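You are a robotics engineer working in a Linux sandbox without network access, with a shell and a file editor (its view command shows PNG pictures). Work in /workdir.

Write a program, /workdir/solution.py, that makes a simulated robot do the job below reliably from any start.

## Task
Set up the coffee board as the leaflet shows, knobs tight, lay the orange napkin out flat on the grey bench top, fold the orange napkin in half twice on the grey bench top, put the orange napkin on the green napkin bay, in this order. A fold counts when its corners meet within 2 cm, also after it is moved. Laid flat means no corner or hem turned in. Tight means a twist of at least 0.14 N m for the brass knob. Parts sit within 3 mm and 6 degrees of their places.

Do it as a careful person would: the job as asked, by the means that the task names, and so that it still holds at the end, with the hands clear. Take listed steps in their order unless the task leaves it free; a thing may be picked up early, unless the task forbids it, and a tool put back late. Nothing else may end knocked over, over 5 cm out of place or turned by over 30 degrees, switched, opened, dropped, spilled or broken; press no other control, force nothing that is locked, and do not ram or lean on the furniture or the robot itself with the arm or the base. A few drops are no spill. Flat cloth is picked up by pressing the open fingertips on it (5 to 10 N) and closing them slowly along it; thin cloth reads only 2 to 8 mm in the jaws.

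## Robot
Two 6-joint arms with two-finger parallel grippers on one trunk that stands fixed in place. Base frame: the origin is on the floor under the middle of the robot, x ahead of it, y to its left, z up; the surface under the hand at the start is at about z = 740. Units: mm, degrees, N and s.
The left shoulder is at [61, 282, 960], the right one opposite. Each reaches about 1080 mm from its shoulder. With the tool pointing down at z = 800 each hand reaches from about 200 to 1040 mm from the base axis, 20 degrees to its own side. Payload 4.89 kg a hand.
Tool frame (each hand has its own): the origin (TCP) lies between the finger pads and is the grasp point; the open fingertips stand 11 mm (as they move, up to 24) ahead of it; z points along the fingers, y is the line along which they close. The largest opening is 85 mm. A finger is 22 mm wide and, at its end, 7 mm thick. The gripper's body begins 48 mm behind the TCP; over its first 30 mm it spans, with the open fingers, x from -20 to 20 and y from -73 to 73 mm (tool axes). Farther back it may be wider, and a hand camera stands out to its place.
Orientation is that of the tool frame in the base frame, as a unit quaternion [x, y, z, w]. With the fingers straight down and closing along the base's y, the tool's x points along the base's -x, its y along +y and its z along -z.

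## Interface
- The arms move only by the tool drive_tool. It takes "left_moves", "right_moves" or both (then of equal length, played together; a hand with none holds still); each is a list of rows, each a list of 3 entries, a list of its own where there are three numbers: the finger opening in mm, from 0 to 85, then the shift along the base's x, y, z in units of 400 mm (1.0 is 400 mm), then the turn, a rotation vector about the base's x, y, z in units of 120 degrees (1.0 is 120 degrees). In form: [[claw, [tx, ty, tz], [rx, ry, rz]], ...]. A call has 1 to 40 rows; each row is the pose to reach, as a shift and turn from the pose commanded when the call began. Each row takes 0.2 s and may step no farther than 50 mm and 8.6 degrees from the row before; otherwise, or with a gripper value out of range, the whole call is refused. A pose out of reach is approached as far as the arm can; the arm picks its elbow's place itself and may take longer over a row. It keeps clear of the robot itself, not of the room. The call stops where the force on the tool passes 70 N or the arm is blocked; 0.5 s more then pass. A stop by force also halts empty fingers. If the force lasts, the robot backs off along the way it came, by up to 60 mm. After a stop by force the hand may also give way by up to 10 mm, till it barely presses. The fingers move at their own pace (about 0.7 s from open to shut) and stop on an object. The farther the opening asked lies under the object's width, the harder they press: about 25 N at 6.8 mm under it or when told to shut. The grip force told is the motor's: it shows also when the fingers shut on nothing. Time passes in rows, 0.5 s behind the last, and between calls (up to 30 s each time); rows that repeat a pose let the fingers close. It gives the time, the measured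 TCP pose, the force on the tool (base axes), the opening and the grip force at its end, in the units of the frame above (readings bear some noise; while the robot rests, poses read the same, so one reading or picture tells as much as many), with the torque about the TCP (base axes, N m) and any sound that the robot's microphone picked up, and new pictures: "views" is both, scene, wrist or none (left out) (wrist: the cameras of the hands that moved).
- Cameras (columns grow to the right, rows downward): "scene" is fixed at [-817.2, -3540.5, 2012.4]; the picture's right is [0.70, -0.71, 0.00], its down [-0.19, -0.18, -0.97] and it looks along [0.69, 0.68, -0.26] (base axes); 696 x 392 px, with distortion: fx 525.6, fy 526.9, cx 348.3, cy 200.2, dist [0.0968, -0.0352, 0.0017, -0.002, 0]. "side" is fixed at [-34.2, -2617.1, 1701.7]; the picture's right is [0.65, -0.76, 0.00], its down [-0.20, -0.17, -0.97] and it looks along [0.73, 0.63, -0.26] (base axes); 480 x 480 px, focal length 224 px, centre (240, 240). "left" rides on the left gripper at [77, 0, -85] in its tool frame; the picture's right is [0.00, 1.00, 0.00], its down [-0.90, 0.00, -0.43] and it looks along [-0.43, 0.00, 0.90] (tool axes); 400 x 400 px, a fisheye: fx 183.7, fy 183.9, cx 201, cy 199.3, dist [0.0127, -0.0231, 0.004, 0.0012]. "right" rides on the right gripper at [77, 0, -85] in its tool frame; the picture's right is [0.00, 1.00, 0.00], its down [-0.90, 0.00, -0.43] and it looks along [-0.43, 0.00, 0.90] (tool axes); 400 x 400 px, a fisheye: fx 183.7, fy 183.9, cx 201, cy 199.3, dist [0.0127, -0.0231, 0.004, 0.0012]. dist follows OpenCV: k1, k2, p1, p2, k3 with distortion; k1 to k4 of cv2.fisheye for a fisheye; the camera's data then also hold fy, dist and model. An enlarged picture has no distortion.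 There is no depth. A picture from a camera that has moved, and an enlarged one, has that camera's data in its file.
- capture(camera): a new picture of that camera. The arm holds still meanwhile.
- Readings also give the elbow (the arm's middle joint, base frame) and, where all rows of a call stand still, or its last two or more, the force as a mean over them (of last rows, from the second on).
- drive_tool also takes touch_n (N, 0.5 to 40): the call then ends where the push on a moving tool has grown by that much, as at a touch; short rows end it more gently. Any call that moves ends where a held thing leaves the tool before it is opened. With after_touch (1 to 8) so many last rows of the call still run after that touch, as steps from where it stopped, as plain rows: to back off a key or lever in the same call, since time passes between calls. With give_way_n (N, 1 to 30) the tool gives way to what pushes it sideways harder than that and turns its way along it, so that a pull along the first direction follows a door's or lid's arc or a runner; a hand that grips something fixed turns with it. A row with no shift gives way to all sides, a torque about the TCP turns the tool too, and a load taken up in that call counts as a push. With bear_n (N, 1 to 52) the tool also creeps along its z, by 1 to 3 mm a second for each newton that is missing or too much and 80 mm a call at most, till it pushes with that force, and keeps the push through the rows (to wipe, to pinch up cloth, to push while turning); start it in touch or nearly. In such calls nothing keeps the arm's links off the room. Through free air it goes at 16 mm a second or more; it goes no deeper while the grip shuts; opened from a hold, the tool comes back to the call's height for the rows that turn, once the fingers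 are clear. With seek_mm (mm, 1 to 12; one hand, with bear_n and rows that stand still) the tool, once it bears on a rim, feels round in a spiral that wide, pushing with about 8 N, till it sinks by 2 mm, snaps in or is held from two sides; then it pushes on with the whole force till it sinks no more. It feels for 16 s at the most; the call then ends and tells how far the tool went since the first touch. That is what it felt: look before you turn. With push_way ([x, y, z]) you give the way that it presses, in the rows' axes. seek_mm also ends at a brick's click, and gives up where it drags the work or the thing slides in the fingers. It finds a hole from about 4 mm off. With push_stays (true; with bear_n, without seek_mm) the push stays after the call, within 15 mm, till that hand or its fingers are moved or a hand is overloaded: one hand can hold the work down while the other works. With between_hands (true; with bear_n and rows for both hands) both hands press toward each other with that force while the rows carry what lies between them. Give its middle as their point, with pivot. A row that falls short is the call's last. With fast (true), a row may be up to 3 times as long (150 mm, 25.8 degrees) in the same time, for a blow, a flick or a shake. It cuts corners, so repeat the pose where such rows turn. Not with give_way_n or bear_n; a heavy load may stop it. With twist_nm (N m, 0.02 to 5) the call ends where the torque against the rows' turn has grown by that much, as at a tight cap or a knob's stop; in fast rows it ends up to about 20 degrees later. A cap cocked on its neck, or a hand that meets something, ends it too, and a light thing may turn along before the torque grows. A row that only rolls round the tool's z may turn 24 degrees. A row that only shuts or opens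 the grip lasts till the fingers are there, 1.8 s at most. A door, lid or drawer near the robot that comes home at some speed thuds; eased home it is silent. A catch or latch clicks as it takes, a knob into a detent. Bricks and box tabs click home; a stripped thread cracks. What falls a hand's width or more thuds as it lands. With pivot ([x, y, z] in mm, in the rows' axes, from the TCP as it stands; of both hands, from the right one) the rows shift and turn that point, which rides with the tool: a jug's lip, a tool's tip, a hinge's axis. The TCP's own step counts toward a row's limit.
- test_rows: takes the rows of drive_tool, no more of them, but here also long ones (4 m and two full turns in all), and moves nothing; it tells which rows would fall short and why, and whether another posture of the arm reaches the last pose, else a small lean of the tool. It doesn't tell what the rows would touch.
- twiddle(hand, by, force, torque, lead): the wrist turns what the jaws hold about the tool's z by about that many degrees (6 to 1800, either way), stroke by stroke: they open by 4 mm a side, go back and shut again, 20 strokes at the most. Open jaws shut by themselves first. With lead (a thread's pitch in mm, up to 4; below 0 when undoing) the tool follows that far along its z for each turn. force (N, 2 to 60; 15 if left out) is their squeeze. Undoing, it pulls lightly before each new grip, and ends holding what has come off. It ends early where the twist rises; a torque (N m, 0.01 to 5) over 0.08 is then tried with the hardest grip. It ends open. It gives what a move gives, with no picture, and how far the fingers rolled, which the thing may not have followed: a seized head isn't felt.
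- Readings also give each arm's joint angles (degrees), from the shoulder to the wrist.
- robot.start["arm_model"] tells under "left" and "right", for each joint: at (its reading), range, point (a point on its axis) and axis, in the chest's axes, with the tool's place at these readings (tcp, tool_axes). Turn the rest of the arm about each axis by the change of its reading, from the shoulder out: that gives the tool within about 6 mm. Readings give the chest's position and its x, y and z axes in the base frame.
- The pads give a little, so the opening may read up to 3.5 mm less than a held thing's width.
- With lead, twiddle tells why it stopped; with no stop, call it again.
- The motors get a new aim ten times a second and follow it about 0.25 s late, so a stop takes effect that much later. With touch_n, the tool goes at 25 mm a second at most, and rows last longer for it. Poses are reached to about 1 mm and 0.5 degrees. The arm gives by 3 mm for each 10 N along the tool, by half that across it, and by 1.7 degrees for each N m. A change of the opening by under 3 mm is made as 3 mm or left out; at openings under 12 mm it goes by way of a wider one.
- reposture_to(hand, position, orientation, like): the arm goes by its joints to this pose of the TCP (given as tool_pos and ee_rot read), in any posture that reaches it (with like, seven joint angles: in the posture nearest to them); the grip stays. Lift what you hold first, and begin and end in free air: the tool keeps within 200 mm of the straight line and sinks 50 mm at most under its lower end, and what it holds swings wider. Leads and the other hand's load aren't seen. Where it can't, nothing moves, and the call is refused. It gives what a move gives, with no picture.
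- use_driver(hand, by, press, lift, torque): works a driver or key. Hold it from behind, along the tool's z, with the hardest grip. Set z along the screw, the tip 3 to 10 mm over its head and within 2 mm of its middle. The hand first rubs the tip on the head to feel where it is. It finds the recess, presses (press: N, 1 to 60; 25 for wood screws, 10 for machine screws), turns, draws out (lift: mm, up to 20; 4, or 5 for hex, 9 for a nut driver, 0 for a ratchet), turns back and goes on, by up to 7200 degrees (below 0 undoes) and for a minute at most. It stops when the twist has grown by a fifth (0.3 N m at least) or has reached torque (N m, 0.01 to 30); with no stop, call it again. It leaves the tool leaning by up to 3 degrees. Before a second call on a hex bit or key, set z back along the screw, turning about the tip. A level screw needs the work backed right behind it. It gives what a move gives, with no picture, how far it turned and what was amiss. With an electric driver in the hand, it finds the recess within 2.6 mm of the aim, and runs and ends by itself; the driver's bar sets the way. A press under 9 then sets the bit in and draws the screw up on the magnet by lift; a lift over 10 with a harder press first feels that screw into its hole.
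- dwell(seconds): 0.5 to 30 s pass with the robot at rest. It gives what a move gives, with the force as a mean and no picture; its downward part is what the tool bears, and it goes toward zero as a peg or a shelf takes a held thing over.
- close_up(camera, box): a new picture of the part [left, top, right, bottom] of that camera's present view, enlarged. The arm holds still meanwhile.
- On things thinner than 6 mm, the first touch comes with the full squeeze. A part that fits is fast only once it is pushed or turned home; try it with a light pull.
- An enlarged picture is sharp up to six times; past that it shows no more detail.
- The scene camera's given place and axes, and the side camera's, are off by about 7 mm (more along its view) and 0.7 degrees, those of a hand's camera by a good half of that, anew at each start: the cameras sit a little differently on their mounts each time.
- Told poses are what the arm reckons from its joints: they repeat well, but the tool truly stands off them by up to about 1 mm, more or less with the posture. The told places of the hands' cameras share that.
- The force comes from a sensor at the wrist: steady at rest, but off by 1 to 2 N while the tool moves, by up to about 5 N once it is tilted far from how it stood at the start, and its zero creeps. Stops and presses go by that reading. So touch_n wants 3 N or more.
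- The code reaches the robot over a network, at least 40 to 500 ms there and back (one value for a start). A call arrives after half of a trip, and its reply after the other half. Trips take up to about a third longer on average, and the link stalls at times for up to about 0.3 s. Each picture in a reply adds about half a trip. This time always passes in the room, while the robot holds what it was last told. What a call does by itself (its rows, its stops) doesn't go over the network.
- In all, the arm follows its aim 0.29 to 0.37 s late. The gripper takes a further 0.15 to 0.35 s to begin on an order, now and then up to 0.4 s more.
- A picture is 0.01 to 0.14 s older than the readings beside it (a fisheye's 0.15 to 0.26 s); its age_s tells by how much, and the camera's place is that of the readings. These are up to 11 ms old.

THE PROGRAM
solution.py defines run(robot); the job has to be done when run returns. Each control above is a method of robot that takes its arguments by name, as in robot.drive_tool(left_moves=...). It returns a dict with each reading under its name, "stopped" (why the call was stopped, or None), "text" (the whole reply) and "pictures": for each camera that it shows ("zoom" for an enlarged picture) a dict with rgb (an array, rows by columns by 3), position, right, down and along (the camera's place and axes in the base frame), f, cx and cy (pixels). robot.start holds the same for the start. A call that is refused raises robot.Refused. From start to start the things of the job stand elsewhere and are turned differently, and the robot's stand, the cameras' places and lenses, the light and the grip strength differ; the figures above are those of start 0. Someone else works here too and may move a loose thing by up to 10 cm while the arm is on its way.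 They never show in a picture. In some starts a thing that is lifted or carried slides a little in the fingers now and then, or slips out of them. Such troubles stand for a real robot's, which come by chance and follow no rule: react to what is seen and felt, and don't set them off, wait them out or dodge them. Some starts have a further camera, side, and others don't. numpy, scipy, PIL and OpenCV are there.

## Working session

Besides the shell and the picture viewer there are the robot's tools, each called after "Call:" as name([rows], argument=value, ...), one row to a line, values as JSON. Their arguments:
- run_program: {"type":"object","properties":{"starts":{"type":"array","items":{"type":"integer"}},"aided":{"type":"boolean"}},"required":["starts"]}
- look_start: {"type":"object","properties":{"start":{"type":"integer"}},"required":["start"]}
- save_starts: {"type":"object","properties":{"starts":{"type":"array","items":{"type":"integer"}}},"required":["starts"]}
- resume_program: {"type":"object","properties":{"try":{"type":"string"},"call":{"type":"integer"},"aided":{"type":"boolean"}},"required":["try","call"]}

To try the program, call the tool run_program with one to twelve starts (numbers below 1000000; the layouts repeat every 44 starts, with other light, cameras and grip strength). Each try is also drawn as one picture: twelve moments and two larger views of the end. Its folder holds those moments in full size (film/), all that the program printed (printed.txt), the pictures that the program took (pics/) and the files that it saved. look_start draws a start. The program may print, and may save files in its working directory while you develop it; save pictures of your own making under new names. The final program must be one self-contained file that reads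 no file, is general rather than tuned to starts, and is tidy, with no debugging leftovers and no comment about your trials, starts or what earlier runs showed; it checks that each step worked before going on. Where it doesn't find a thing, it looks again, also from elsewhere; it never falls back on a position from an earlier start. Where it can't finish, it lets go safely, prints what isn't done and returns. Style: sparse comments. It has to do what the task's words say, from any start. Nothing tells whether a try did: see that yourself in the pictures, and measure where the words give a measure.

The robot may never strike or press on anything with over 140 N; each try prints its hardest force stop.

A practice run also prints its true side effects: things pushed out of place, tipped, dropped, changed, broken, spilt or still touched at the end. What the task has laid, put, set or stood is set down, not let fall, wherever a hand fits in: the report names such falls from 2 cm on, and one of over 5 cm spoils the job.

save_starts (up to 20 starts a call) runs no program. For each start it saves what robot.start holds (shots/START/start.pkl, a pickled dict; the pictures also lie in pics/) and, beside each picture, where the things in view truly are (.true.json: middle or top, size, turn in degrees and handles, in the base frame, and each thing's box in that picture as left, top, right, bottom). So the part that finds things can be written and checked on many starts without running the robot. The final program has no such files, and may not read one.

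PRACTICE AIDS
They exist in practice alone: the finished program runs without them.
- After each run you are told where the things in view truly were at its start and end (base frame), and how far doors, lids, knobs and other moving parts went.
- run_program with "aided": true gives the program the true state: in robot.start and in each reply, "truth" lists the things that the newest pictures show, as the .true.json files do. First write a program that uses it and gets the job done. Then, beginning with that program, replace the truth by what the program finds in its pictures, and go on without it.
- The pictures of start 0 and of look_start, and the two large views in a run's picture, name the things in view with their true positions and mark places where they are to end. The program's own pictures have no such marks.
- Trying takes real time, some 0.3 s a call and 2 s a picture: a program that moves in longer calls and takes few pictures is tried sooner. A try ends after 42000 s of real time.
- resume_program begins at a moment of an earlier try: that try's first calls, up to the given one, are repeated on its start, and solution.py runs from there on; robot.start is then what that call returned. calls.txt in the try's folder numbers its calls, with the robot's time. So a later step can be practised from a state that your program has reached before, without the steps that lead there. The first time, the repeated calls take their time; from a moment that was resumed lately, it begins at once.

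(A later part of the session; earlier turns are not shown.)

```bash
cd /workdir && cat src/i_napkin.py
```

```text
# ---------------------------------------------------------------- laying the napkin flat

def workplace(scene):
    """The middle of the bare bench beside the board, where both hands reach."""
    return np.array([scene.front + 165, scene.one(BOARD).place.pos[1] - 390, BENCH])


def nip(sheet, index, other, hand):
    """Point and yaw for a pinch with one finger on this tip of the outline and one as near as may be on the hem."""
    line = sheet.outline
    inward = unit(sum(unit(line[(index + by) % len(line)] - line[index]) for by in (-12, -7, 7, 12)))
    outer = line[index] + 11 * inward
    turns = np.arange(-75, 76, 5.0)
    bearings = heading(line[other] - line[index]) + turns
    firm = np.min([sheet.depth(outer + by * way(bearings)) for by in (25, 47)], 0)
    cramped = np.maximum(84 + 23.5 * np.cos(np.radians(turns)) - norm(line[other] - line[index]) / 2, 0)
    bearing = bearings[(np.minimum(firm, 9) - np.abs(turns) / 12 - cramped / 2).argmax()]
    return outer + 23.5 * way(bearing), wrap(bearing + 90 * hand.side)


def choose_hem(sheet, tried, chance):
    """The two tips of the outline that most likely end one hem, the left one first."""
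    line, (index, angles), options = sheet.outline, sheet.tips(), []
    for (a, angle_a), (b, angle_b) in itertools.permutations(zip(index, angles), 2):
        steps, chord = (b - a) % len(line), norm(line[a] - line[b])
        length = norm(np.diff(line[np.linspace(a, a + steps, 9).astype(int) % len(line)], axis=0)).sum()
        between = angles[((index - a) % len(line) > 0) & ((index - a) % len(line) < steps)]
        cost = (max(angle_a - 95, 0) + max(angle_b - 95, 0)) / 25 + np.maximum(135 - between, 0).sum() / 30
        cost += max(length - 285, 0) / 25 + max(255 - length, 0) / 60 + (length - chord) / 50
        cost += 1.5 * all(norm(tried - line[k]).min() < 55 for k in (a, b)) + max(205 - chord, 0) / 12
        cost += np.interp(sheet.share, (0.4, 0.8), (0.2, 4)) * (abs(line[a, 1] - line[b, 1]) < 0.43 * chord)
        options.append((cost + chance.uniform(0, 0.4), *sorted((a, b), key=lambda k: -line[k, 1])))
    if not options:
        raise Trouble("the napkin shows no corners")
    log('  hem', [(round(float(c), 1), line[a, :2].astype(int).tolist(), line[b, :2].astype(int).tolist()) for c, a, b in sorted(options)[:2]])  #dev
    return min(options)[1:]


def roomy(scene, pins, opening):
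    """Whether both hands can stand upright on these points together."""
    poses = {hand: (fingertips(point, 4), (yaw, 0)) for hand, (point, yaw) in pins.items()}
    return hands_apart(poses, opening) > 0 and all(
        hand.reaches(pos + 60 * UP, turn) and pos[0] > scene.front + 14 and scene.crowding(body(hand, pos, turn, opening)) < 0.3
        for hand, (pos, turn) in poses.items())


def farthest(scene, ys, height):
    """How far ahead both hands can hold the napkin at this height."""
    x = scene.front + 295
    while not all(hand.reaches(fingertips((x, y), height), (0, 0)) for hand, y in zip(scene.bot.hands, ys)) and x > 600:
        x -= 5
    return x


def lay_out(scene, sheet, tried, chance):
    """Lifts the napkin by two of its tips, draws it tight and lays it down trailing; tells where the tips now lie."""
    bot, front = scene.bot, scene.front
    ends = choose_hem(sheet, tried, chance)
    nips = {hand: nip(sheet, end, other, hand) for hand, end, other in zip(bot.hands, ends, ends[::-1])}
    left, right = sheet.outline[list(ends)]
    facing = heading(left - right) - 90
    ahead = (sheet.middle - left) @ way(facing) > 0
    sketch(scene, sheet, 'round', [point for point, _ in nips.values()])  #dev
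    if abs(facing) > 65 or not roomy(scene, nips, 40):
        goal = workplace(scene)
        squared = {hand: (goal + spin(-facing).apply(point - sheet.middle), yaw - facing) for hand, (point, yaw) in nips.items()}
        if norm(goal - sheet.middle) < 120 and not roomy(scene, squared, 44):
            hand = bot.hands[sheet.angles(24)[list(ends)].argmin()]
            pinch(scene, {hand: nips[hand]}, 40)
            put_down(scene)
            return np.zeros((1, 3))
        slide(scene, sheet, sheet.middle, goal, -facing)
        return goal + spin(-facing).apply(tried - sheet.middle)
    pinch(scene, nips, 40)
    for hand in [hand for hand in bot.hands if not has_cloth(hand)]:
        point, yaw = nips[hand]
        point = point + 8 * unit(sheet.middle - point)
        if hands_apart({hand: (fingertips(point), (yaw, 0)), hand.other: (hand.other.pos, hand.other.turn)}, 28) > 0:
            pinch(scene, {hand: (point, yaw)}, 56)
    check_cloth(bot.hands)
    held(scene, 'pinched')  #dev
    middle, left_y = (bot.left.pos + bot.right.pos) / 2, workplace(scene)[1] + 100
    apart = norm((bot.left.pos - bot.right.pos)[:2])
    y = left_y - max(apart / 2, 130)
    carry(bot, [(min(middle[0], front + 200), min(middle[1], y), 150), (front + 150, y, 310)])
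    apart += tauten(bot, 360 - apart)
    check_cloth(bot.hands)
    y, ys = left_y - apart / 2, (left_y, left_y - apart)
    if ahead:
        x = farthest(scene, ys, 255)
        carry(bot, [(x - 30, y, 300), (x, y, 255), (x, y, 255), (front + 40, y, 3)], step=25)
    else:
        x = farthest(scene, ys, 3)
        carry(bot, [(front - 40, y, 310), (front - 40, y, 130), (front + 50, y, 50), (x - 50, y, 20), (x, y, 3)], step=30)
    held(scene, 'laid')  #dev
    claws = [0] * 3 + [12] * 2 + list(range(16, 41, 4)) + [40] * 2
    bear({hand: [(claw, way(hand.turn[0] + 90 * hand.side) * claw / 2, 0) for claw in claws] for hand in bot.hands}, 4)
    lift_off(bot.hands)
    scene.napkin = at((workplace(scene)[0], y), BENCH)
    return np.array([at(hand.pos + [0, 15 * hand.side, 0], BENCH) for hand in bot.hands])


def span(ends):
    return norm((ends[0] - ends[1])[:2])


def stretch(scene, sheet, ends, length, turn=False):
    """Draws two corners apart, which takes out ripples and skew; if asked, then turns the napkin clockwise by a quarter."""
    ends = np.array([at(end, BENCH) for end in ends])
    middle, points = ends.mean(0), ends + 22 * unit(sheet.middle - ends)
    gain = unit(ends - ends[::-1]) * np.clip((length - span(ends)) / 2, 4, 28)
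    goal = workplace(scene) - [0, 35, 0]
    angle, shift = (-90 - sheet.place.yaw, goal - middle) if turn else (0.0, np.zeros(3))
    steps = [(s, 0.0) for s in ramp(norm(gain[0]) / 4)[:-2]] + [(1.0, s) for s in ramp(24)[3:] if turn or s == 1]
    paths = [[middle + s * shift + spin(s * angle).apply(point + drawn * own - middle) for drawn, s in steps]
             for point, own in zip(points, gain)]
    turns = [s * angle for _, s in steps]
    if abs(sheet.place.yaw) < 25 and all(roomy(scene, {hand: (path[k], turns[k] - angle / 2) for hand, path in zip(scene.bot.hands, paths)}, 16)
                                         for k in range(0, len(steps), 2)):
        pull(scene, paths, turns)
        scene.napkin = middle + shift
        return True
    slide(scene, sheet, sheet.middle, goal, -sheet.place.yaw)
    return False


def look_on_bench(scene, reach=240):
    """Looks at the napkin, after drawing it back if it hangs over the bench's edge."""
    for _ in range(4):
        sheet = look(scene, reach)
        if not sheet.overhangs:
            break
        slide(scene, sheet, sheet.middle, sheet.middle + [65, 0, 0])
    return sheet


def faults(sheet, corners):
    """By how many mm the hems and corners, and the diagonals, fall short of a flat napkin's."""
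    sides, diagonals = norm((corners - np.roll(corners, 1, 0))[:, :2]), norm((corners[:2] - corners[2:])[:, :2])
    log('   est', sides.round(), diagonals.round(), sheet.chamfers().round())  #dev
    return max(260 - sides.min(), sheet.chamfers().max() - 7.5, 200 * (0.95 - sheet.share)), 368 - diagonals.min()


def flatten(scene):
    """Lays the napkin out until it shows four corners, then stretches it and wipes out one hem after another."""
    tried, chance = np.zeros((1, 3)), np.random.default_rng(int(scene.bot.now["time"]))
    touches, stalls, turned, drawn = 0, 0, False, False
    for attempt in range(70):
        try:
            sheet = look_on_bench(scene)
            side, angle = sheet.squareness()
            sketch(scene, sheet, 'look')  #dev
            if sheet.share > 0.68 and side > 190 and angle < 150:
                corners = sheet.corners()
                tucked, skewed = np.array(faults(sheet, corners)) > max(attempt - 32, 0) / 4
                if not tucked and not skewed:
                    return
                if touches < 14 and (touches or sheet.share > 0.84 or stalls > 1):
                    hem = min([0, 3], [1, 2], key=lambda pair: span(corners[pair]))
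                    if touches and not drawn and span(corners[hem]) < 258 and sheet.chamfers()[hem].max() < 7.5:
                        stretch(scene, sheet, corners[hem], SIDE + 8)
                        drawn = True
                    elif turned and tucked and abs(sheet.place.yaw) < 15:
                        wipe_hem(scene, sheet)
                        turned = False
                    elif tucked and touches:
                        turned, drawn = stretch(scene, sheet, corners[::2], SIDE * 2 ** 0.5, True), False
                    else:
                        stretch(scene, sheet, min(corners[::2], corners[1::2], key=span), SIDE * 2 ** 0.5)
                    touches, tried = touches + 1, np.zeros((1, 3))
                    continue
                stalls += 1
            touches, turned, drawn, tried = 0, False, False, lay_out(scene, sheet, tried, chance)
        except Trouble:
            log(' trouble', why())  #dev
            put_down(scene)
    raise Lost("the napkin would not lie flat")


def put_down(scene):
    """Lays whatever of the napkin one hand still holds out lengthwise, and gets the hands clear."""
    holding = [hand for hand in scene.bot.hands if has_cloth(hand)][-1:]
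    for hand in [hand for hand in scene.bot.hands if hand not in holding]:
        hand.go((None, None, max(hand.claw, 30)), (None,), (None,), (None,))
        below = hand.pos[0] < scene.front + 20 and hand.pos[2] < BENCH + 60
        back = hand.pos + ([-15, 60 * hand.side, 0] if below else [0, 25 * hand.side, 0] - hand.rot.apply(50 * UP))
        hand.go((back,), (at(back, max(back[2], 900)),), (at(back, max(back[2], 960)), (0, 0, 0)), step=25)
    for hand in holding:
        scene.napkin = workplace(scene)
        hand.go((at(hand.pos, max(hand.pos[2], 900)), (0, 0, 0)))
        hand.go((within_reach(hand, fingertips(hand.pos, 400), (0, 0)),))
        park(scene, hand.other)
        hand.go(*[(within_reach(hand, fingertips(scene.napkin + [x, y * hand.side, 0], height), (0, 0)),)
                  for x, y, height in ((-115, -150, 400), (-115, -150, 345), (110, 100, 12))],
                (None, None, 30), (None,), (None,), (None,), step=35)
        hand.go((hand.pos + 100 * UP,), step=20)


# ---------------------------------------------------------------- folding and stowing it

# The upper layers creep back when they are let go and carried, so each hand lays them this much farther in each fold.
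CREEP = np.array([[(1, 0, 0), (5, 0, 0)], [(-2.5, 6.5, 0), (-2.5, 6.5, 0)]])


def folding_line(scene):
    """The y at which the napkin can be folded without the left arm coming near the coffee things."""
    left, board = scene.bot.left, scene.one(BOARD).place.pos[1]
    for y in np.arange(board - 480, board - 601, -10):
        pos, turn, _ = sidelong(left, (scene.front + 185, y + 110), 17, 1)
        if min(arm_room(scene, left, pos - frame(*turn).apply(back * UP), turn) for back in (0, 50)) > 8:
            break
    return y


def has_folds(sheet, count):
    """Whether the outline is that of a napkin neatly folded so many times."""
    sizes = np.sort(sheet.size) - [(SIDE, SIDE), (SIDE / 2, SIDE), (SIDE / 2, SIDE / 2)][count]
    return (np.abs(sizes) < 18).all() and sheet.share * SIDE ** 2 > 0.84 * sheet.size.prod()


def offer(scene, sheet, folds, hems, y):
    """Turns the loose corners the given way and slides the near ones over the bench's edge; tells where all four lie."""
    for attempt in range(5):
        scene.hems = hems + sheet.place.yaw + 90 * round((scene.hems - hems - sheet.place.yaw) / 90) if folds else sheet.place.yaw
        turn = wrap(hems - scene.hems)
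        depth = sheet.size[round((turn + sheet.place.yaw) / 90) % 2]
        goal = at((scene.front + 28 + depth / 2, y), BENCH)
        if abs(turn) < 3 + attempt and (np.abs(goal - sheet.place.pos) < (30, 15, 1)).all():
            break
        slide(scene, sheet, sheet.place.pos, goal, turn)
        sheet = look_on_bench(scene, (240, 200, 160)[folds])
        sketch(scene, sheet, 'lined')  #dev
        if not has_folds(sheet, folds):
            raise Trouble("the napkin lost its shape on the way")
    corners = sheet.corners()
    shift = [scene.front - 18 - corners[[0] if folds == 2 else [0, 3], 0].mean(), 0, 0]
    slide(scene, sheet, sheet.place.pos, sheet.place.pos + shift, -np.clip(sheet.place.yaw, -4, 4))
    corners = sheet.place.pos + shift + spin(-np.clip(sheet.place.yaw, -4, 4)).apply(corners - sheet.place.pos)
    judge(scene, 'edge', corners)  #dev
    return corners


def far_corners(scene, expected):
    """Where the far corners lie, as seen by the hands that hold the near ones."""
    area = np.concatenate([ring(corner, 70, 8) for corner in expected])
    sheet = Sheet(scene, [close_up(hand, area) for hand in scene.bot.hands], expected.mean(0), 230)
    corners = np.array([sheet.corner(guess, outward) for guess, outward in zip(expected, unit(QUARTERS[1:3]))])
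    sketch(scene, sheet, 'far', corners)  #dev
    judge(scene, 'expected', expected)  #dev
    judge(scene, 'far', corners)  #dev
    return corners


def fold(scene, sheet, folds):
    """Takes the near corners by their faces and turns them over onto the far ones."""
    hands = scene.bot.hands
    corners = offer(scene, sheet, folds, 90 * folds, folding_line(scene) + 64 * folds)
    near, far = corners[[0, 3]], corners[[1, 2]]
    tips = np.array(list(scoop(scene, dict(zip(hands, near)), 26 - 2 * folds).values()))
    held(scene, 'scooped')  #dev
    beyond = (near - tips) * [-1, 1, 0] - CREEP[folds]
    tips[:, 1] -= np.array([0.5, -0.5]) * (3 + 6 * folds)  # a taut hem would spring aside when it is let go

    def swing(spots, stops, step=25):
        move({hand: [sidelong(hand, spot + [x, 0, 0], height, flip) for x, height, flip in stops] + [(None,)]
              for hand, spot in zip(hands, spots)}, step=step)
        check_cloth(hands)

    def landing(far):
        spots = far - beyond
        spots[:, 1] -= np.array([0.5, -0.5]) * max((spots - tips)[0, 1] - (spots - tips)[1, 1], 0)
        return spots * [1, 1, 0]

    swing(tips, [(0, 40, 0.08), (2, 90, 0.25), (2, 130, 0.44)])
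    far = np.array([at(corner, BENCH) for corner in far]) - [58 + 18 * folds, 0, 0]
    swing(landing(far), [(-95, 118, 0.61), (-65, 100, 0.72)], 16)
    far = far_corners(scene, far)
    spots = landing(far)
    swing(spots, [(-45, 82, 0.78), (-12, 40, 0.94), (-3, 24, 1), (0, 17, 1)], 16)
    held(scene, 'placed')  #dev
    for hand, spot in zip(hands, spots):
        slip_out(hand, sidelong(hand, spot, 17, 1, 18))
        held(scene, 'out')  #dev
    stand_up(hands)
    scene.napkin, scene.hems = at(far.mean(0) - [65, 0, 0], BENCH), 45.0 * folds
    held(scene, 'free')  #dev


def hanging(point, rise, reach=168.0):
    """The stop that holds the folded napkin's diagonal at this rise over the point that its closed corner lies on."""
    diagonal = way(-45)
    rot = Rot.from_rotvec(np.cross(UP, diagonal) * np.interp(rise, (5, 90), (45, 88)), degrees=True) * frame(-76, 90, -90)
    *turn, roll = turn_of(rot)
    pad = point + reach * (UP * np.sin(np.radians(rise)) - diagonal * np.cos(np.radians(rise))) + 14 * way(-135)
    return pad - rot.apply(tip(0) * UP), (*turn, wrap(roll + 90) - 90)


def stow(scene, sheet):
    """Carries the folded napkin by its four loose corners and lays it in the bay."""
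    hand, board = scene.bot.left, scene.one(BOARD)
    press_corners(scene, sheet, 45 + 90 * round((scene.hems - 45 - sheet.place.yaw) / 90))
    corner_views(scene, sheet, 45)  #dev
    recheck_board(scene, hand)
    corners = offer(scene, sheet, 2, 135, workplace(scene)[1])
    length = norm((corners[0] - corners[2])[:2])
    scoop(scene, {hand: corners[0]}, 28)
    held(scene, 'scooped')  #dev
    start, reach = at(corners[0] + length * way(-45), BENCH), length - 24
    end = board.place.world(BAY) + length / 2 * way(-45) + [13, -15, 0]
    over = at((scene.front + 70, end[1]), BENCH + 90)
    move({hand: [hanging(start, rise, reach) for rise in (10, 25, 45, 65, 80)] + [hanging(start + 80 * UP, 80, reach)]}, step=22)
    check_cloth([hand])
    held(scene, 'hanging')  #dev
    move({hand: [hanging(point, 80, reach) for point in (over, end + 80 * UP, end + 20 * UP)] + [(None,)] * 3}, step=35)
    check_cloth([hand])
    move({hand: [hanging(end + drag * way(-45), rise, reach) for rise, drag in ((72, 12), (55, 12), (38, 9), (20, 5), (5, 0))]
          + [(None,)]}, step=14)
    held(scene, 'placed')  #dev
    slip_out(hand, (hand.pos + 7 * UP, None, 20))
    stand_up([hand])
    held(scene, 'free')  #dev


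def look_in_bay(scene):
    hand, board = scene.bot.left, scene.one(BOARD)
    look_over(scene, hand, board.place.world(BAY), z=1000)
    sheet = Sheet(scene, [close_up(hand, ring(board.place.world(BAY), 135))], board.place.world(BAY), 140, board)
    sketch(scene, sheet, 'bay')  #dev
    log('  bay', board.place.local(sheet.place.pos) - BAY, sheet.overhangs)  #dev
    return sheet


def press_corners(scene, sheet, bearing):
    """Presses the loose corners down, which curl up where the pads held them."""
    hand, outward = scene.bot.left, way(bearing + sheet.place.yaw)
    corner = sheet.corner(sheet.outline[(sheet.outline @ outward).argmax()], outward)
    for yaw in wrap(bearing, 180) * np.array([1, -1]):
        touch_down(scene, {hand: (corner - 22 * outward, yaw)}, 16, level=sheet.level - BENCH + 2)
        bear({hand: [(16, np.zeros(3), 0)] * 5}, 5)
        lift_off([hand], 45)
        held(scene, 'pressed')  #dev


def lies_in_bay(scene, sheet):
    return has_folds(sheet, 2) and sheet.size.max() < 151 and norm((scene.one(BOARD).place.local(sheet.place.pos) - BAY)[:2]) < 22


def fetch_back(scene, sheet):
    """Takes a napkin that lies badly in the bay back to the bench."""
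    hand, bay = scene.bot.left, scene.one(BOARD).place.world(BAY)
    spots = sheet.grid.points(BENCH)[sheet.mask]
    spot = spots[(np.minimum(sheet.depth(spots), 32) - norm(spots - bay - [0, 30, 0]) / 4).argmax()]
    pinch(scene, {hand: (spot, 0)}, 56, 16)
    put_down(scene)


def fold_and_stow(scene):
    """Each step begins with a look; a napkin that has lost its shape is laid flat anew."""
    scene.napkin, folds = scene.cloth.mean(0) if len(scene.cloth) else workplace(scene), None
    scene.cloth = np.zeros((0, 3))
    for _ in range(18):
        try:
            if folds == 3:
                folds, sheet = None, look_in_bay(scene)
                if lies_in_bay(scene, sheet):
                    press_corners(scene, sheet, 135)
                    sheet = look_in_bay(scene)
                corner_views(scene, sheet)  #dev
                if lies_in_bay(scene, sheet):
                    return
                fetch_back(scene, sheet)
            if folds is None:
                flatten(scene)
                log('FLAT', scene.bot.now['time'])  #dev
                folds = 0
            sheet = look_on_bench(scene, (240, 200, 160)[folds])
            sketch(scene, sheet, f'folds {folds}')  #dev
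            if not has_folds(sheet, folds):
                folds = None
                continue
            if folds == 2:
                stow(scene, sheet)
            else:
                fold(scene, sheet, folds)
            folds += 1
        except Trouble:
            log(' trouble', why())  #dev
            put_down(scene)
    raise Lost("the napkin could not be folded neatly")
```

```bash
cd /workdir && cat src/a_core.py src/b_view.py
```

```text
"""Sets up the coffee board, then flattens, folds and stows the napkin, by wrist cameras and touch."""
import itertools
import re

import cv2
import numpy as np
from scipy import ndimage
from scipy.spatial.transform import Rotation as Rot

UP = np.array([0.0, 0.0, 1.0])
DOWN = Rot.from_quat([0, 1, 0, 0])
BENCH = 740.0


class Trouble(Exception):
    """A step did not work, but may if it is tried again."""


class Lost(Exception):
    """The job cannot be finished."""


# ---------------------------------------------------------------- geometry

def norm(v):
    return np.linalg.norm(v, axis=-1)


def unit(v):
    v = np.asarray(v, float)
    return v / (norm(v)[..., None] + 1e-12)


def wrap(angle, period=360.0):
    return (angle + period / 2) % period - period / 2


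def heading(v):
    return np.degrees(np.arctan2(v[1], v[0]))


def way(angle):
    a = np.radians(angle)
    return np.stack([np.cos(a), np.sin(a), np.zeros_like(a)], -1)


def at(p, z):
    return np.array([p[0], p[1], z], float)


def spin(angle):
    return Rot.from_euler("z", angle, degrees=True)


def frame(yaw, tilt=0.0, roll=0.0):
    """Tool orientation: the camera faces yaw, and the fingers lean that way by tilt."""
    return spin(yaw) * Rot.from_euler("y", -tilt, degrees=True) * DOWN * spin(roll)


def turn_of(rot):
    """The yaw, tilt and roll of a leaning tool."""
    fingers = rot.apply(UP)
    turn = (heading(fingers), np.degrees(np.arccos(-fingers[2])))
    return *turn, heading((frame(*turn).inv() * rot).apply([1, 0, 0]))


# ---------------------------------------------------------------- arms

def tip(opening):
    """How far the fingertips stand ahead of the TCP."""
    return np.sqrt(57.15 ** 2 - (opening / 2 - 5) ** 2) - 32.2


class Hand:
    def __init__(self, bot, name):
        self.bot, self.name = bot, name
        self.side = 1 if name == "left" else -1
        model = bot.now["arm_model"][name]
        point, axis = np.array(model["point"]), np.array(model["axis"])
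        self.base = point[0] + np.array(bot.now["chest position"])
        flat = point - np.outer(point @ axis[1], axis[1])
        self.span = norm(flat[3] - flat[1]) + norm(flat[4] - flat[3])
        self.offset = abs((point[6] - point[0]) @ axis[1])
        self.link = abs((point[6] - point[5]) @ axis[5])
        self.length = abs((np.array(model["tcp"]) - point[5]) @ axis[6])
        self.turn = np.array([heading(self.rot.apply([-1, 0, 0])), 0.0, 0.0])
        self.claw = 85.0
        self.mount, self.white = np.zeros(6), None

    @property
    def pos(self):
        return np.array(self.bot.now[self.name + "_tool_pos"], float)

    @property
    def rot(self):
        return Rot.from_quat(self.bot.now[self.name + "_ee_rot"])

    @property
    def width(self):
        return self.bot.now[self.name + "_gripper_width"]

    @property
    def force(self):
        return np.array(self.bot.now[self.name + "_contact_force"], float)

    @property
    def other(self):
        return self.bot.right if self.side > 0 else self.bot.left

    def posture(self, pos, rot):
        """Reach to spare (mm), last joint's angle, wrist's side bend and the first wrist joint's place."""
        x, _, z = rot.as_matrix().T
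        wrist = pos - self.length * z - self.base
        swing = heading(wrist) + self.side * np.degrees(np.arcsin(min(1.0, self.offset / norm(wrist[:2]))))
        ahead, across = way(swing), way(swing + 90)
        link = unit(np.cross(z, across))
        joint = wrist - self.link * link
        stretch = np.hypot(joint @ ahead, joint[2])
        roll = np.degrees(np.arctan2(np.cross(-link, x) @ z, -link @ x))
        bend = np.degrees(np.arcsin(z @ across))
        return min(self.span - stretch, stretch - 230), roll, bend, self.base + joint - (joint @ across) * across

    def reaches(self, pos, turn, spare=6.0):
        slack, roll, bend, _ = self.posture(np.asarray(pos, float), frame(*turn))
        return slack > spare and abs(roll) < 170 and abs(bend) < 62

    def unwound(self, start, turn0, pos, turn):
        """The yaw to turn to, counted the way round that the last joint allows."""
        best = None
        for extra in (0, 360, -360):
            goal = np.array([turn0[0] + wrap(turn[0] - turn0[0]) + extra, turn[1], turn[2]])
            rolls = [self.posture(start + (pos - start) * s, frame(*(turn0 + (goal - turn0) * s)))[1]
                     for s in np.linspace(0, 1, 9)]
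            worst = np.abs(np.degrees(np.unwrap(np.radians(rolls)))).max()
            if best is None or worst < best[0] - 1:
                best = (worst, goal)
        return best[1]

    def plan(self, stops, step=48.0, rows=None):
        """Rows through the stops; a stop is (position, turn or None, opening or None)."""
        pos, turn, out = self.pos, self.turn.copy(), []
        lag = (self.rot * frame(*turn).inv()).as_rotvec()
        for k, stop in enumerate(stops):
            goal, aim, claw = (list(stop) + [None, None])[:3]
            goal = pos if goal is None else np.asarray(goal, float)
            aim = turn if aim is None else self.unwound(pos, turn, goal, (list(aim) + [0.0, 0.0])[:3])
            self.claw = self.claw if claw is None else float(np.clip(claw, 0, 85))
            change = np.abs(aim - turn)
            upright = max(abs(aim[1]), abs(turn[1])) < 1e-6 and norm(goal - pos) < 1e-6 and not lag.any()
            angle = np.hypot(change[0] + change[2], change[1]) + np.degrees(norm(lag))
            n = int(max(1, np.ceil(norm(goal - pos) / step), np.ceil(angle / (22 if upright else 8.3))))
            n = rows[k] if rows else n
            for s in np.arange(1, n + 1) / n:
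                out.append((self.claw, pos + (goal - pos) * s,
                            Rot.from_rotvec(lag * (1 - s)) * frame(*(turn + (aim - turn) * s))))
            pos, turn, lag = goal, aim, np.zeros(3)
        self.turn = turn
        return out

    def go(self, *stops, step=48.0, **options):
        return self.bot.drive({self: self.plan(stops, step)}, **options)

    def shift(self, by, rows=1, claw=None, **options):
        """A straight move counted from the commanded pose, for use in contact."""
        self.claw = self.claw if claw is None else float(np.clip(claw, 0, 85))
        moves = [[self.claw, list(np.asarray(by, float) * k / rows / 400), [0, 0, 0]] for k in range(1, rows + 1)]
        return self.bot.call("drive_tool", **{self.name + "_moves": moves}, **options)

    def grip(self, claw):
        self.shift([0, 0, 0], 2, claw)
        return self.width


class Bot:
    def __init__(self, robot):
        self.robot, self.now = robot, dict(robot.start)
        self.left, self.right = Hand(self, "left"), Hand(self, "right")
        self.hands, self.deadline = (self.left, self.right), 9000.0

    def call(self, name, **arguments):
        if self.now["time"] > self.deadline:
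            self.deadline = np.inf
            raise Lost("it takes too long")
        try:
            reply = getattr(self.robot, name)(**arguments)
        except self.robot.Refused as refusal:
            raise Trouble(f"the robot refused {name}: {refusal}") from refusal
        self.now.update(reply)
        trace(self, name, arguments, reply)  #dev
        return reply

    def drive(self, plans, on_cloth=False, **options):
        """Plays planned rows of one or both hands; cloth that brushes off a finger does not end the move."""
        base = {hand: (hand.pos, hand.rot) for hand in plans}
        total, first = max(len(rows) for rows in plans.values()), 0
        while True:
            moves, last = {hand: [] for hand in plans}, first
            while last < total and last - first < 40:
                rows = {hand: rows[min(last, len(rows) - 1)] for hand, rows in plans.items()}
                turns = {hand: (row[2] * base[hand][1].inv()).as_rotvec(degrees=True) for hand, row in rows.items()}
                if max(norm(t) for t in turns.values()) > 168:
                    break
                for hand, row in rows.items():
                    moves[hand].append([row[0], list((row[1] - base[hand][0]) / 400), list(turns[hand] / 120)])
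                last += 1
            reply = self.call("drive_tool", **{hand.name + "_moves": rows for hand, rows in moves.items()}, **options)
            brushed = re.search(r"row (\d+).*left the tool", reply["stopped"] or "")
            if on_cloth and brushed:
                first, base = min(first + int(brushed[1]), last) - 1, {hand: (hand.pos, hand.rot) for hand in plans}
            elif last >= total or reply["stopped"]:
                return reply
            else:
                first, base = last, {hand: rows[min(last, len(rows)) - 1][1:] for hand, rows in plans.items()}

    def together(self, left, right, step=48.0, **options):
        """Both hands pass their stops at the same moments."""
        counts = []
        for k in range(1, len(left) + 1):
            lengths = []
            for hand, stops in zip(self.hands, (left, right)):
                kept = hand.turn, hand.claw
                before = len(hand.plan(stops[:k - 1], step))
                hand.turn, hand.claw = kept
                lengths.append(len(hand.plan(stops[:k], step)) - before)
                hand.turn, hand.claw = kept
            counts.append(max(lengths))
        return self.drive({self.left: self.left.plan(left, rows=counts),
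                           self.right: self.right.plan(right, rows=counts)}, **options)


# ---------------------------------------------------------------- pictures

class View:
    """A hand camera's picture, with the camera's place corrected by the measured mount error."""

    def __init__(self, picture, hand):
        self.data, self.hand = picture, hand
        self.rgb = np.asarray(picture["rgb"], np.float32)
        self.told = np.column_stack([picture[k] for k in ("right", "down", "along")])
        self.focal = np.array([picture["f"], picture.get("fy", picture["f"])])
        self.middle = np.array([picture["cx"], picture["cy"]]) - 0.5
        self.lens = picture["dist"] if picture.get("model") == "fisheye" else None
        self.tool = (hand.pos, hand.rot, hand.width)
        self.mounted(hand.mount)

    def mounted(self, mount):
        self.eye = np.asarray(self.data["position"], float) + self.told @ mount[:3]
        self.axes = self.told @ Rot.from_rotvec(mount[3:], degrees=True).as_matrix()

    def bulge(self, angle):
        return 1 + sum(k * angle ** (2 * i + 2) for i, k in enumerate(self.lens))

    def project(self, points):
        local = (np.asarray(points, float) - self.eye) @ self.axes
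        if self.lens is None:
            flat = local[..., :2] / np.maximum(local[..., 2:], 1e-3)
        else:
            radius = norm(local[..., :2]) + 1e-9
            angle = np.minimum(np.arctan2(radius, local[..., 2]), 1.5)
            flat = local[..., :2] * (angle * self.bulge(angle) / radius)[..., None]
        return flat * self.focal + self.middle

    def rays(self, pixels):
        flat = (np.asarray(pixels, float) - self.middle) / self.focal
        depth = np.ones(flat.shape[:-1])
        if self.lens is not None:
            radius = angle = norm(flat) + 1e-9
            for _ in range(6):
                angle = radius / self.bulge(angle)
            flat, depth = flat * (np.sin(angle) / radius)[..., None], np.cos(angle)
        return unit(np.concatenate([flat, depth[..., None]], -1) @ self.axes.T)

    def lift(self, pixels, z):
        rays = self.rays(pixels)
        return self.eye + rays * ((z - self.eye[2]) / np.minimum(rays[..., 2], -1e-3))[..., None]

    def sample(self, pixels, image=None):
        grid = np.asarray(pixels, np.float32)
        flat = grid.reshape(grid.shape[0], -1, 2)
        image = self.rgb if image is None else image
        out = cv2.remap(image, flat[..., 0], flat[..., 1], cv2.INTER_LINEAR, borderMode=cv2.BORDER_REPLICATE)
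        return out.reshape(grid.shape[:-1] + image.shape[2:])

    def inside(self, pixels, margin=2):
        size = np.array(self.rgb.shape[1::-1])
        ok = ((pixels >= margin) & (pixels <= size - 1 - margin)).all(-1)
        return ok if self.lens is None else ok & (norm(pixels - self.middle) < 0.48 * size[0])

    def shows(self, points):
        """Whether points are in the picture and not behind the hand's own fingers."""
        pos, rot, opening = self.tool
        eye, local = (self.eye - pos) @ rot.as_matrix(), (points - pos) @ rot.as_matrix()
        seen = self.inside(self.project(points), 4)
        between = (np.abs(local) < (25, min(opening / 2 + 1, 9), 45)).all(-1)
        for x in (12, 0, -12):
            cut = eye + (local - eye) * ((eye[0] - x) / np.maximum(eye[0] - local[..., 0], 1e-3))[..., None]
            out, back = np.abs(cut[..., 1]) - opening / 2, tip(opening) - cut[..., 2]
            finger = (back > -2) & (out > -1.5 - np.maximum(back - 38, 0)) & (out < np.clip(back, 15, 36))
            seen &= between | (local[..., 0] > x) | ~(finger | (cut[..., 2] < -40))
        return seen

    def tones(self, points):
        """Lightness, redness and blueness as logarithms, against the bench's own colour."""
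        colour = np.log((self.sample(self.project(points)) / self.hand.white + 0.04) / 1.04)
        return np.stack([colour.mean(-1), colour[..., 0] - colour[..., 1], colour[..., 2] - colour[..., 1]], -1)


class Grid:
    """A level raster over the bench: rows run along x, columns along y."""

    def __init__(self, low, high, pitch):
        self.low, self.pitch = np.array(low[:2], float), pitch
        self.shape = tuple(np.ceil((np.array(high[:2]) - self.low) / pitch).astype(int) + 1)

    @classmethod
    def around(cls, centre, reach, pitch):
        return cls(np.array(centre[:2]) - reach, np.array(centre[:2]) + reach, pitch)

    def points(self, z):
        cells = np.stack(np.meshgrid(*map(np.arange, self.shape), indexing="ij"), -1)
        return self.place(cells, z)

    def place(self, cells, z):
        xy = self.low + np.asarray(cells, float) * self.pitch
        return np.concatenate([xy, np.full(xy.shape[:-1] + (1,), z)], -1)

    def cells(self, points):
        return (np.asarray(points, float)[..., :2] - self.low) / self.pitch

    def read(self, image, points, order=1):
        return ndimage.map_coordinates(image, np.moveaxis(self.cells(points), -1, 0), order=order, mode="nearest")


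TONES = {
    "wood": ((-1.3, 0.2), (0.05, 0.42), (-0.95, -0.28)),
    "green": ((-3.0, -0.7), (-0.9, -0.18), (-0.5, 0.0)),
    "brown": ((-3.0, -0.8), (0.28, 0.7), (-0.62, -0.15)),
    "brass": ((-2.6, 0.2), (0.0, 0.85), (-2.2, -0.66)),
    "gleam": ((-3.0, 0.4), (-0.02, 0.6), (-2.2, -0.35)),
    "red": ((-2.2, -0.2), (0.55, 1.8), (-0.42, 0.15)),
    "orange": ((-2.4, 0.3), (0.27, 1.3), (-1.1, -0.2)),
    "blue": ((-1.3, 0.0), (-0.7, -0.13), (0.04, 0.4)),
    "black": ((-3.3, -0.8), (-0.1, 0.22), (-0.2, 0.12)),
    "dark": ((-3.0, -0.45), (0.03, 0.7), (-0.62, 0.0)),
    "dim": ((-1.4, -0.35), (-0.1, 0.15), (-0.17, 0.08)),
    "pale": ((-0.5, 0.4), (-0.08, 0.1), (-0.1, 0.12)),
    "grey": ((-3.0, 0.6), (-0.12, 0.13), (-0.2, 0.15)),
    "plain": ((-1.3, 0.4), (-0.1, 0.13), (-0.2, 0.12)),
    "light": ((-0.9, 0.4), (-0.1, 0.4), (-0.95, 0.12)),
}


def likeness(tones, name):
    low, high = np.array(TONES[name]).T
    beyond = (np.maximum(low - tones, tones - high) / [0.3, 0.07, 0.07]).max(-1)
    if name == "gleam":  # yellower than the napkin
        beyond = np.maximum(beyond, (tones[..., 1] + tones[..., 2] + 0.15) / 0.07)
    return np.clip(1 - beyond, 0, 1)


def balance(view):
    """Takes the bench's colour from a wide picture."""
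    points = Grid((520, -300), (950, 700), 6).points(BENCH)
    colours = view.sample(view.project(points))[view.shows(points)]
    view.hand.white = np.median(colours[colours.min(1) >= np.percentile(colours.min(1), 45)], 0)


def picture(hand):
    return View(hand.bot.call("capture", camera=hand.name)["pictures"][hand.name], hand)


def close_up(hand, points):
    """An enlarged picture that takes in the given points."""
    start = hand.bot.robot.start
    first = start["pictures"][hand.name]
    carry = hand.rot * Rot.from_quat(start[hand.name + "_ee_rot"]).inv()
    data = dict(first, position=hand.pos + carry.apply(first["position"] - np.array(start[hand.name + "_tool_pos"])),
                **{k: carry.apply(first[k]) for k in ("right", "down", "along")})
    wide = View(data, hand)
    pixels = wide.project(np.reshape(points, (-1, 3)))
    centre, half = (pixels.min(0) + pixels.max(0)) / 2, max(np.ptp(pixels, axis=0).max() / 2 + 2, 16)
    box = np.clip(np.r_[centre - half, centre + half], 0, wide.rgb.shape[0]).round().astype(int)
    if min(box[2:] - box[:2]) < 12:
        raise Trouble("the place to look at is out of the camera's view")
    return View(hand.bot.call("close_up", camera=hand.name, box=box.tolist())["pictures"]["zoom"], hand)


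def dots(xs, ys, z):
    return [(x, y, z) for x in xs for y in ys]


def ring(centre, radius, count=12):
    return np.asarray(centre, float) + radius * way(np.arange(count) * 360.0 / count)
```

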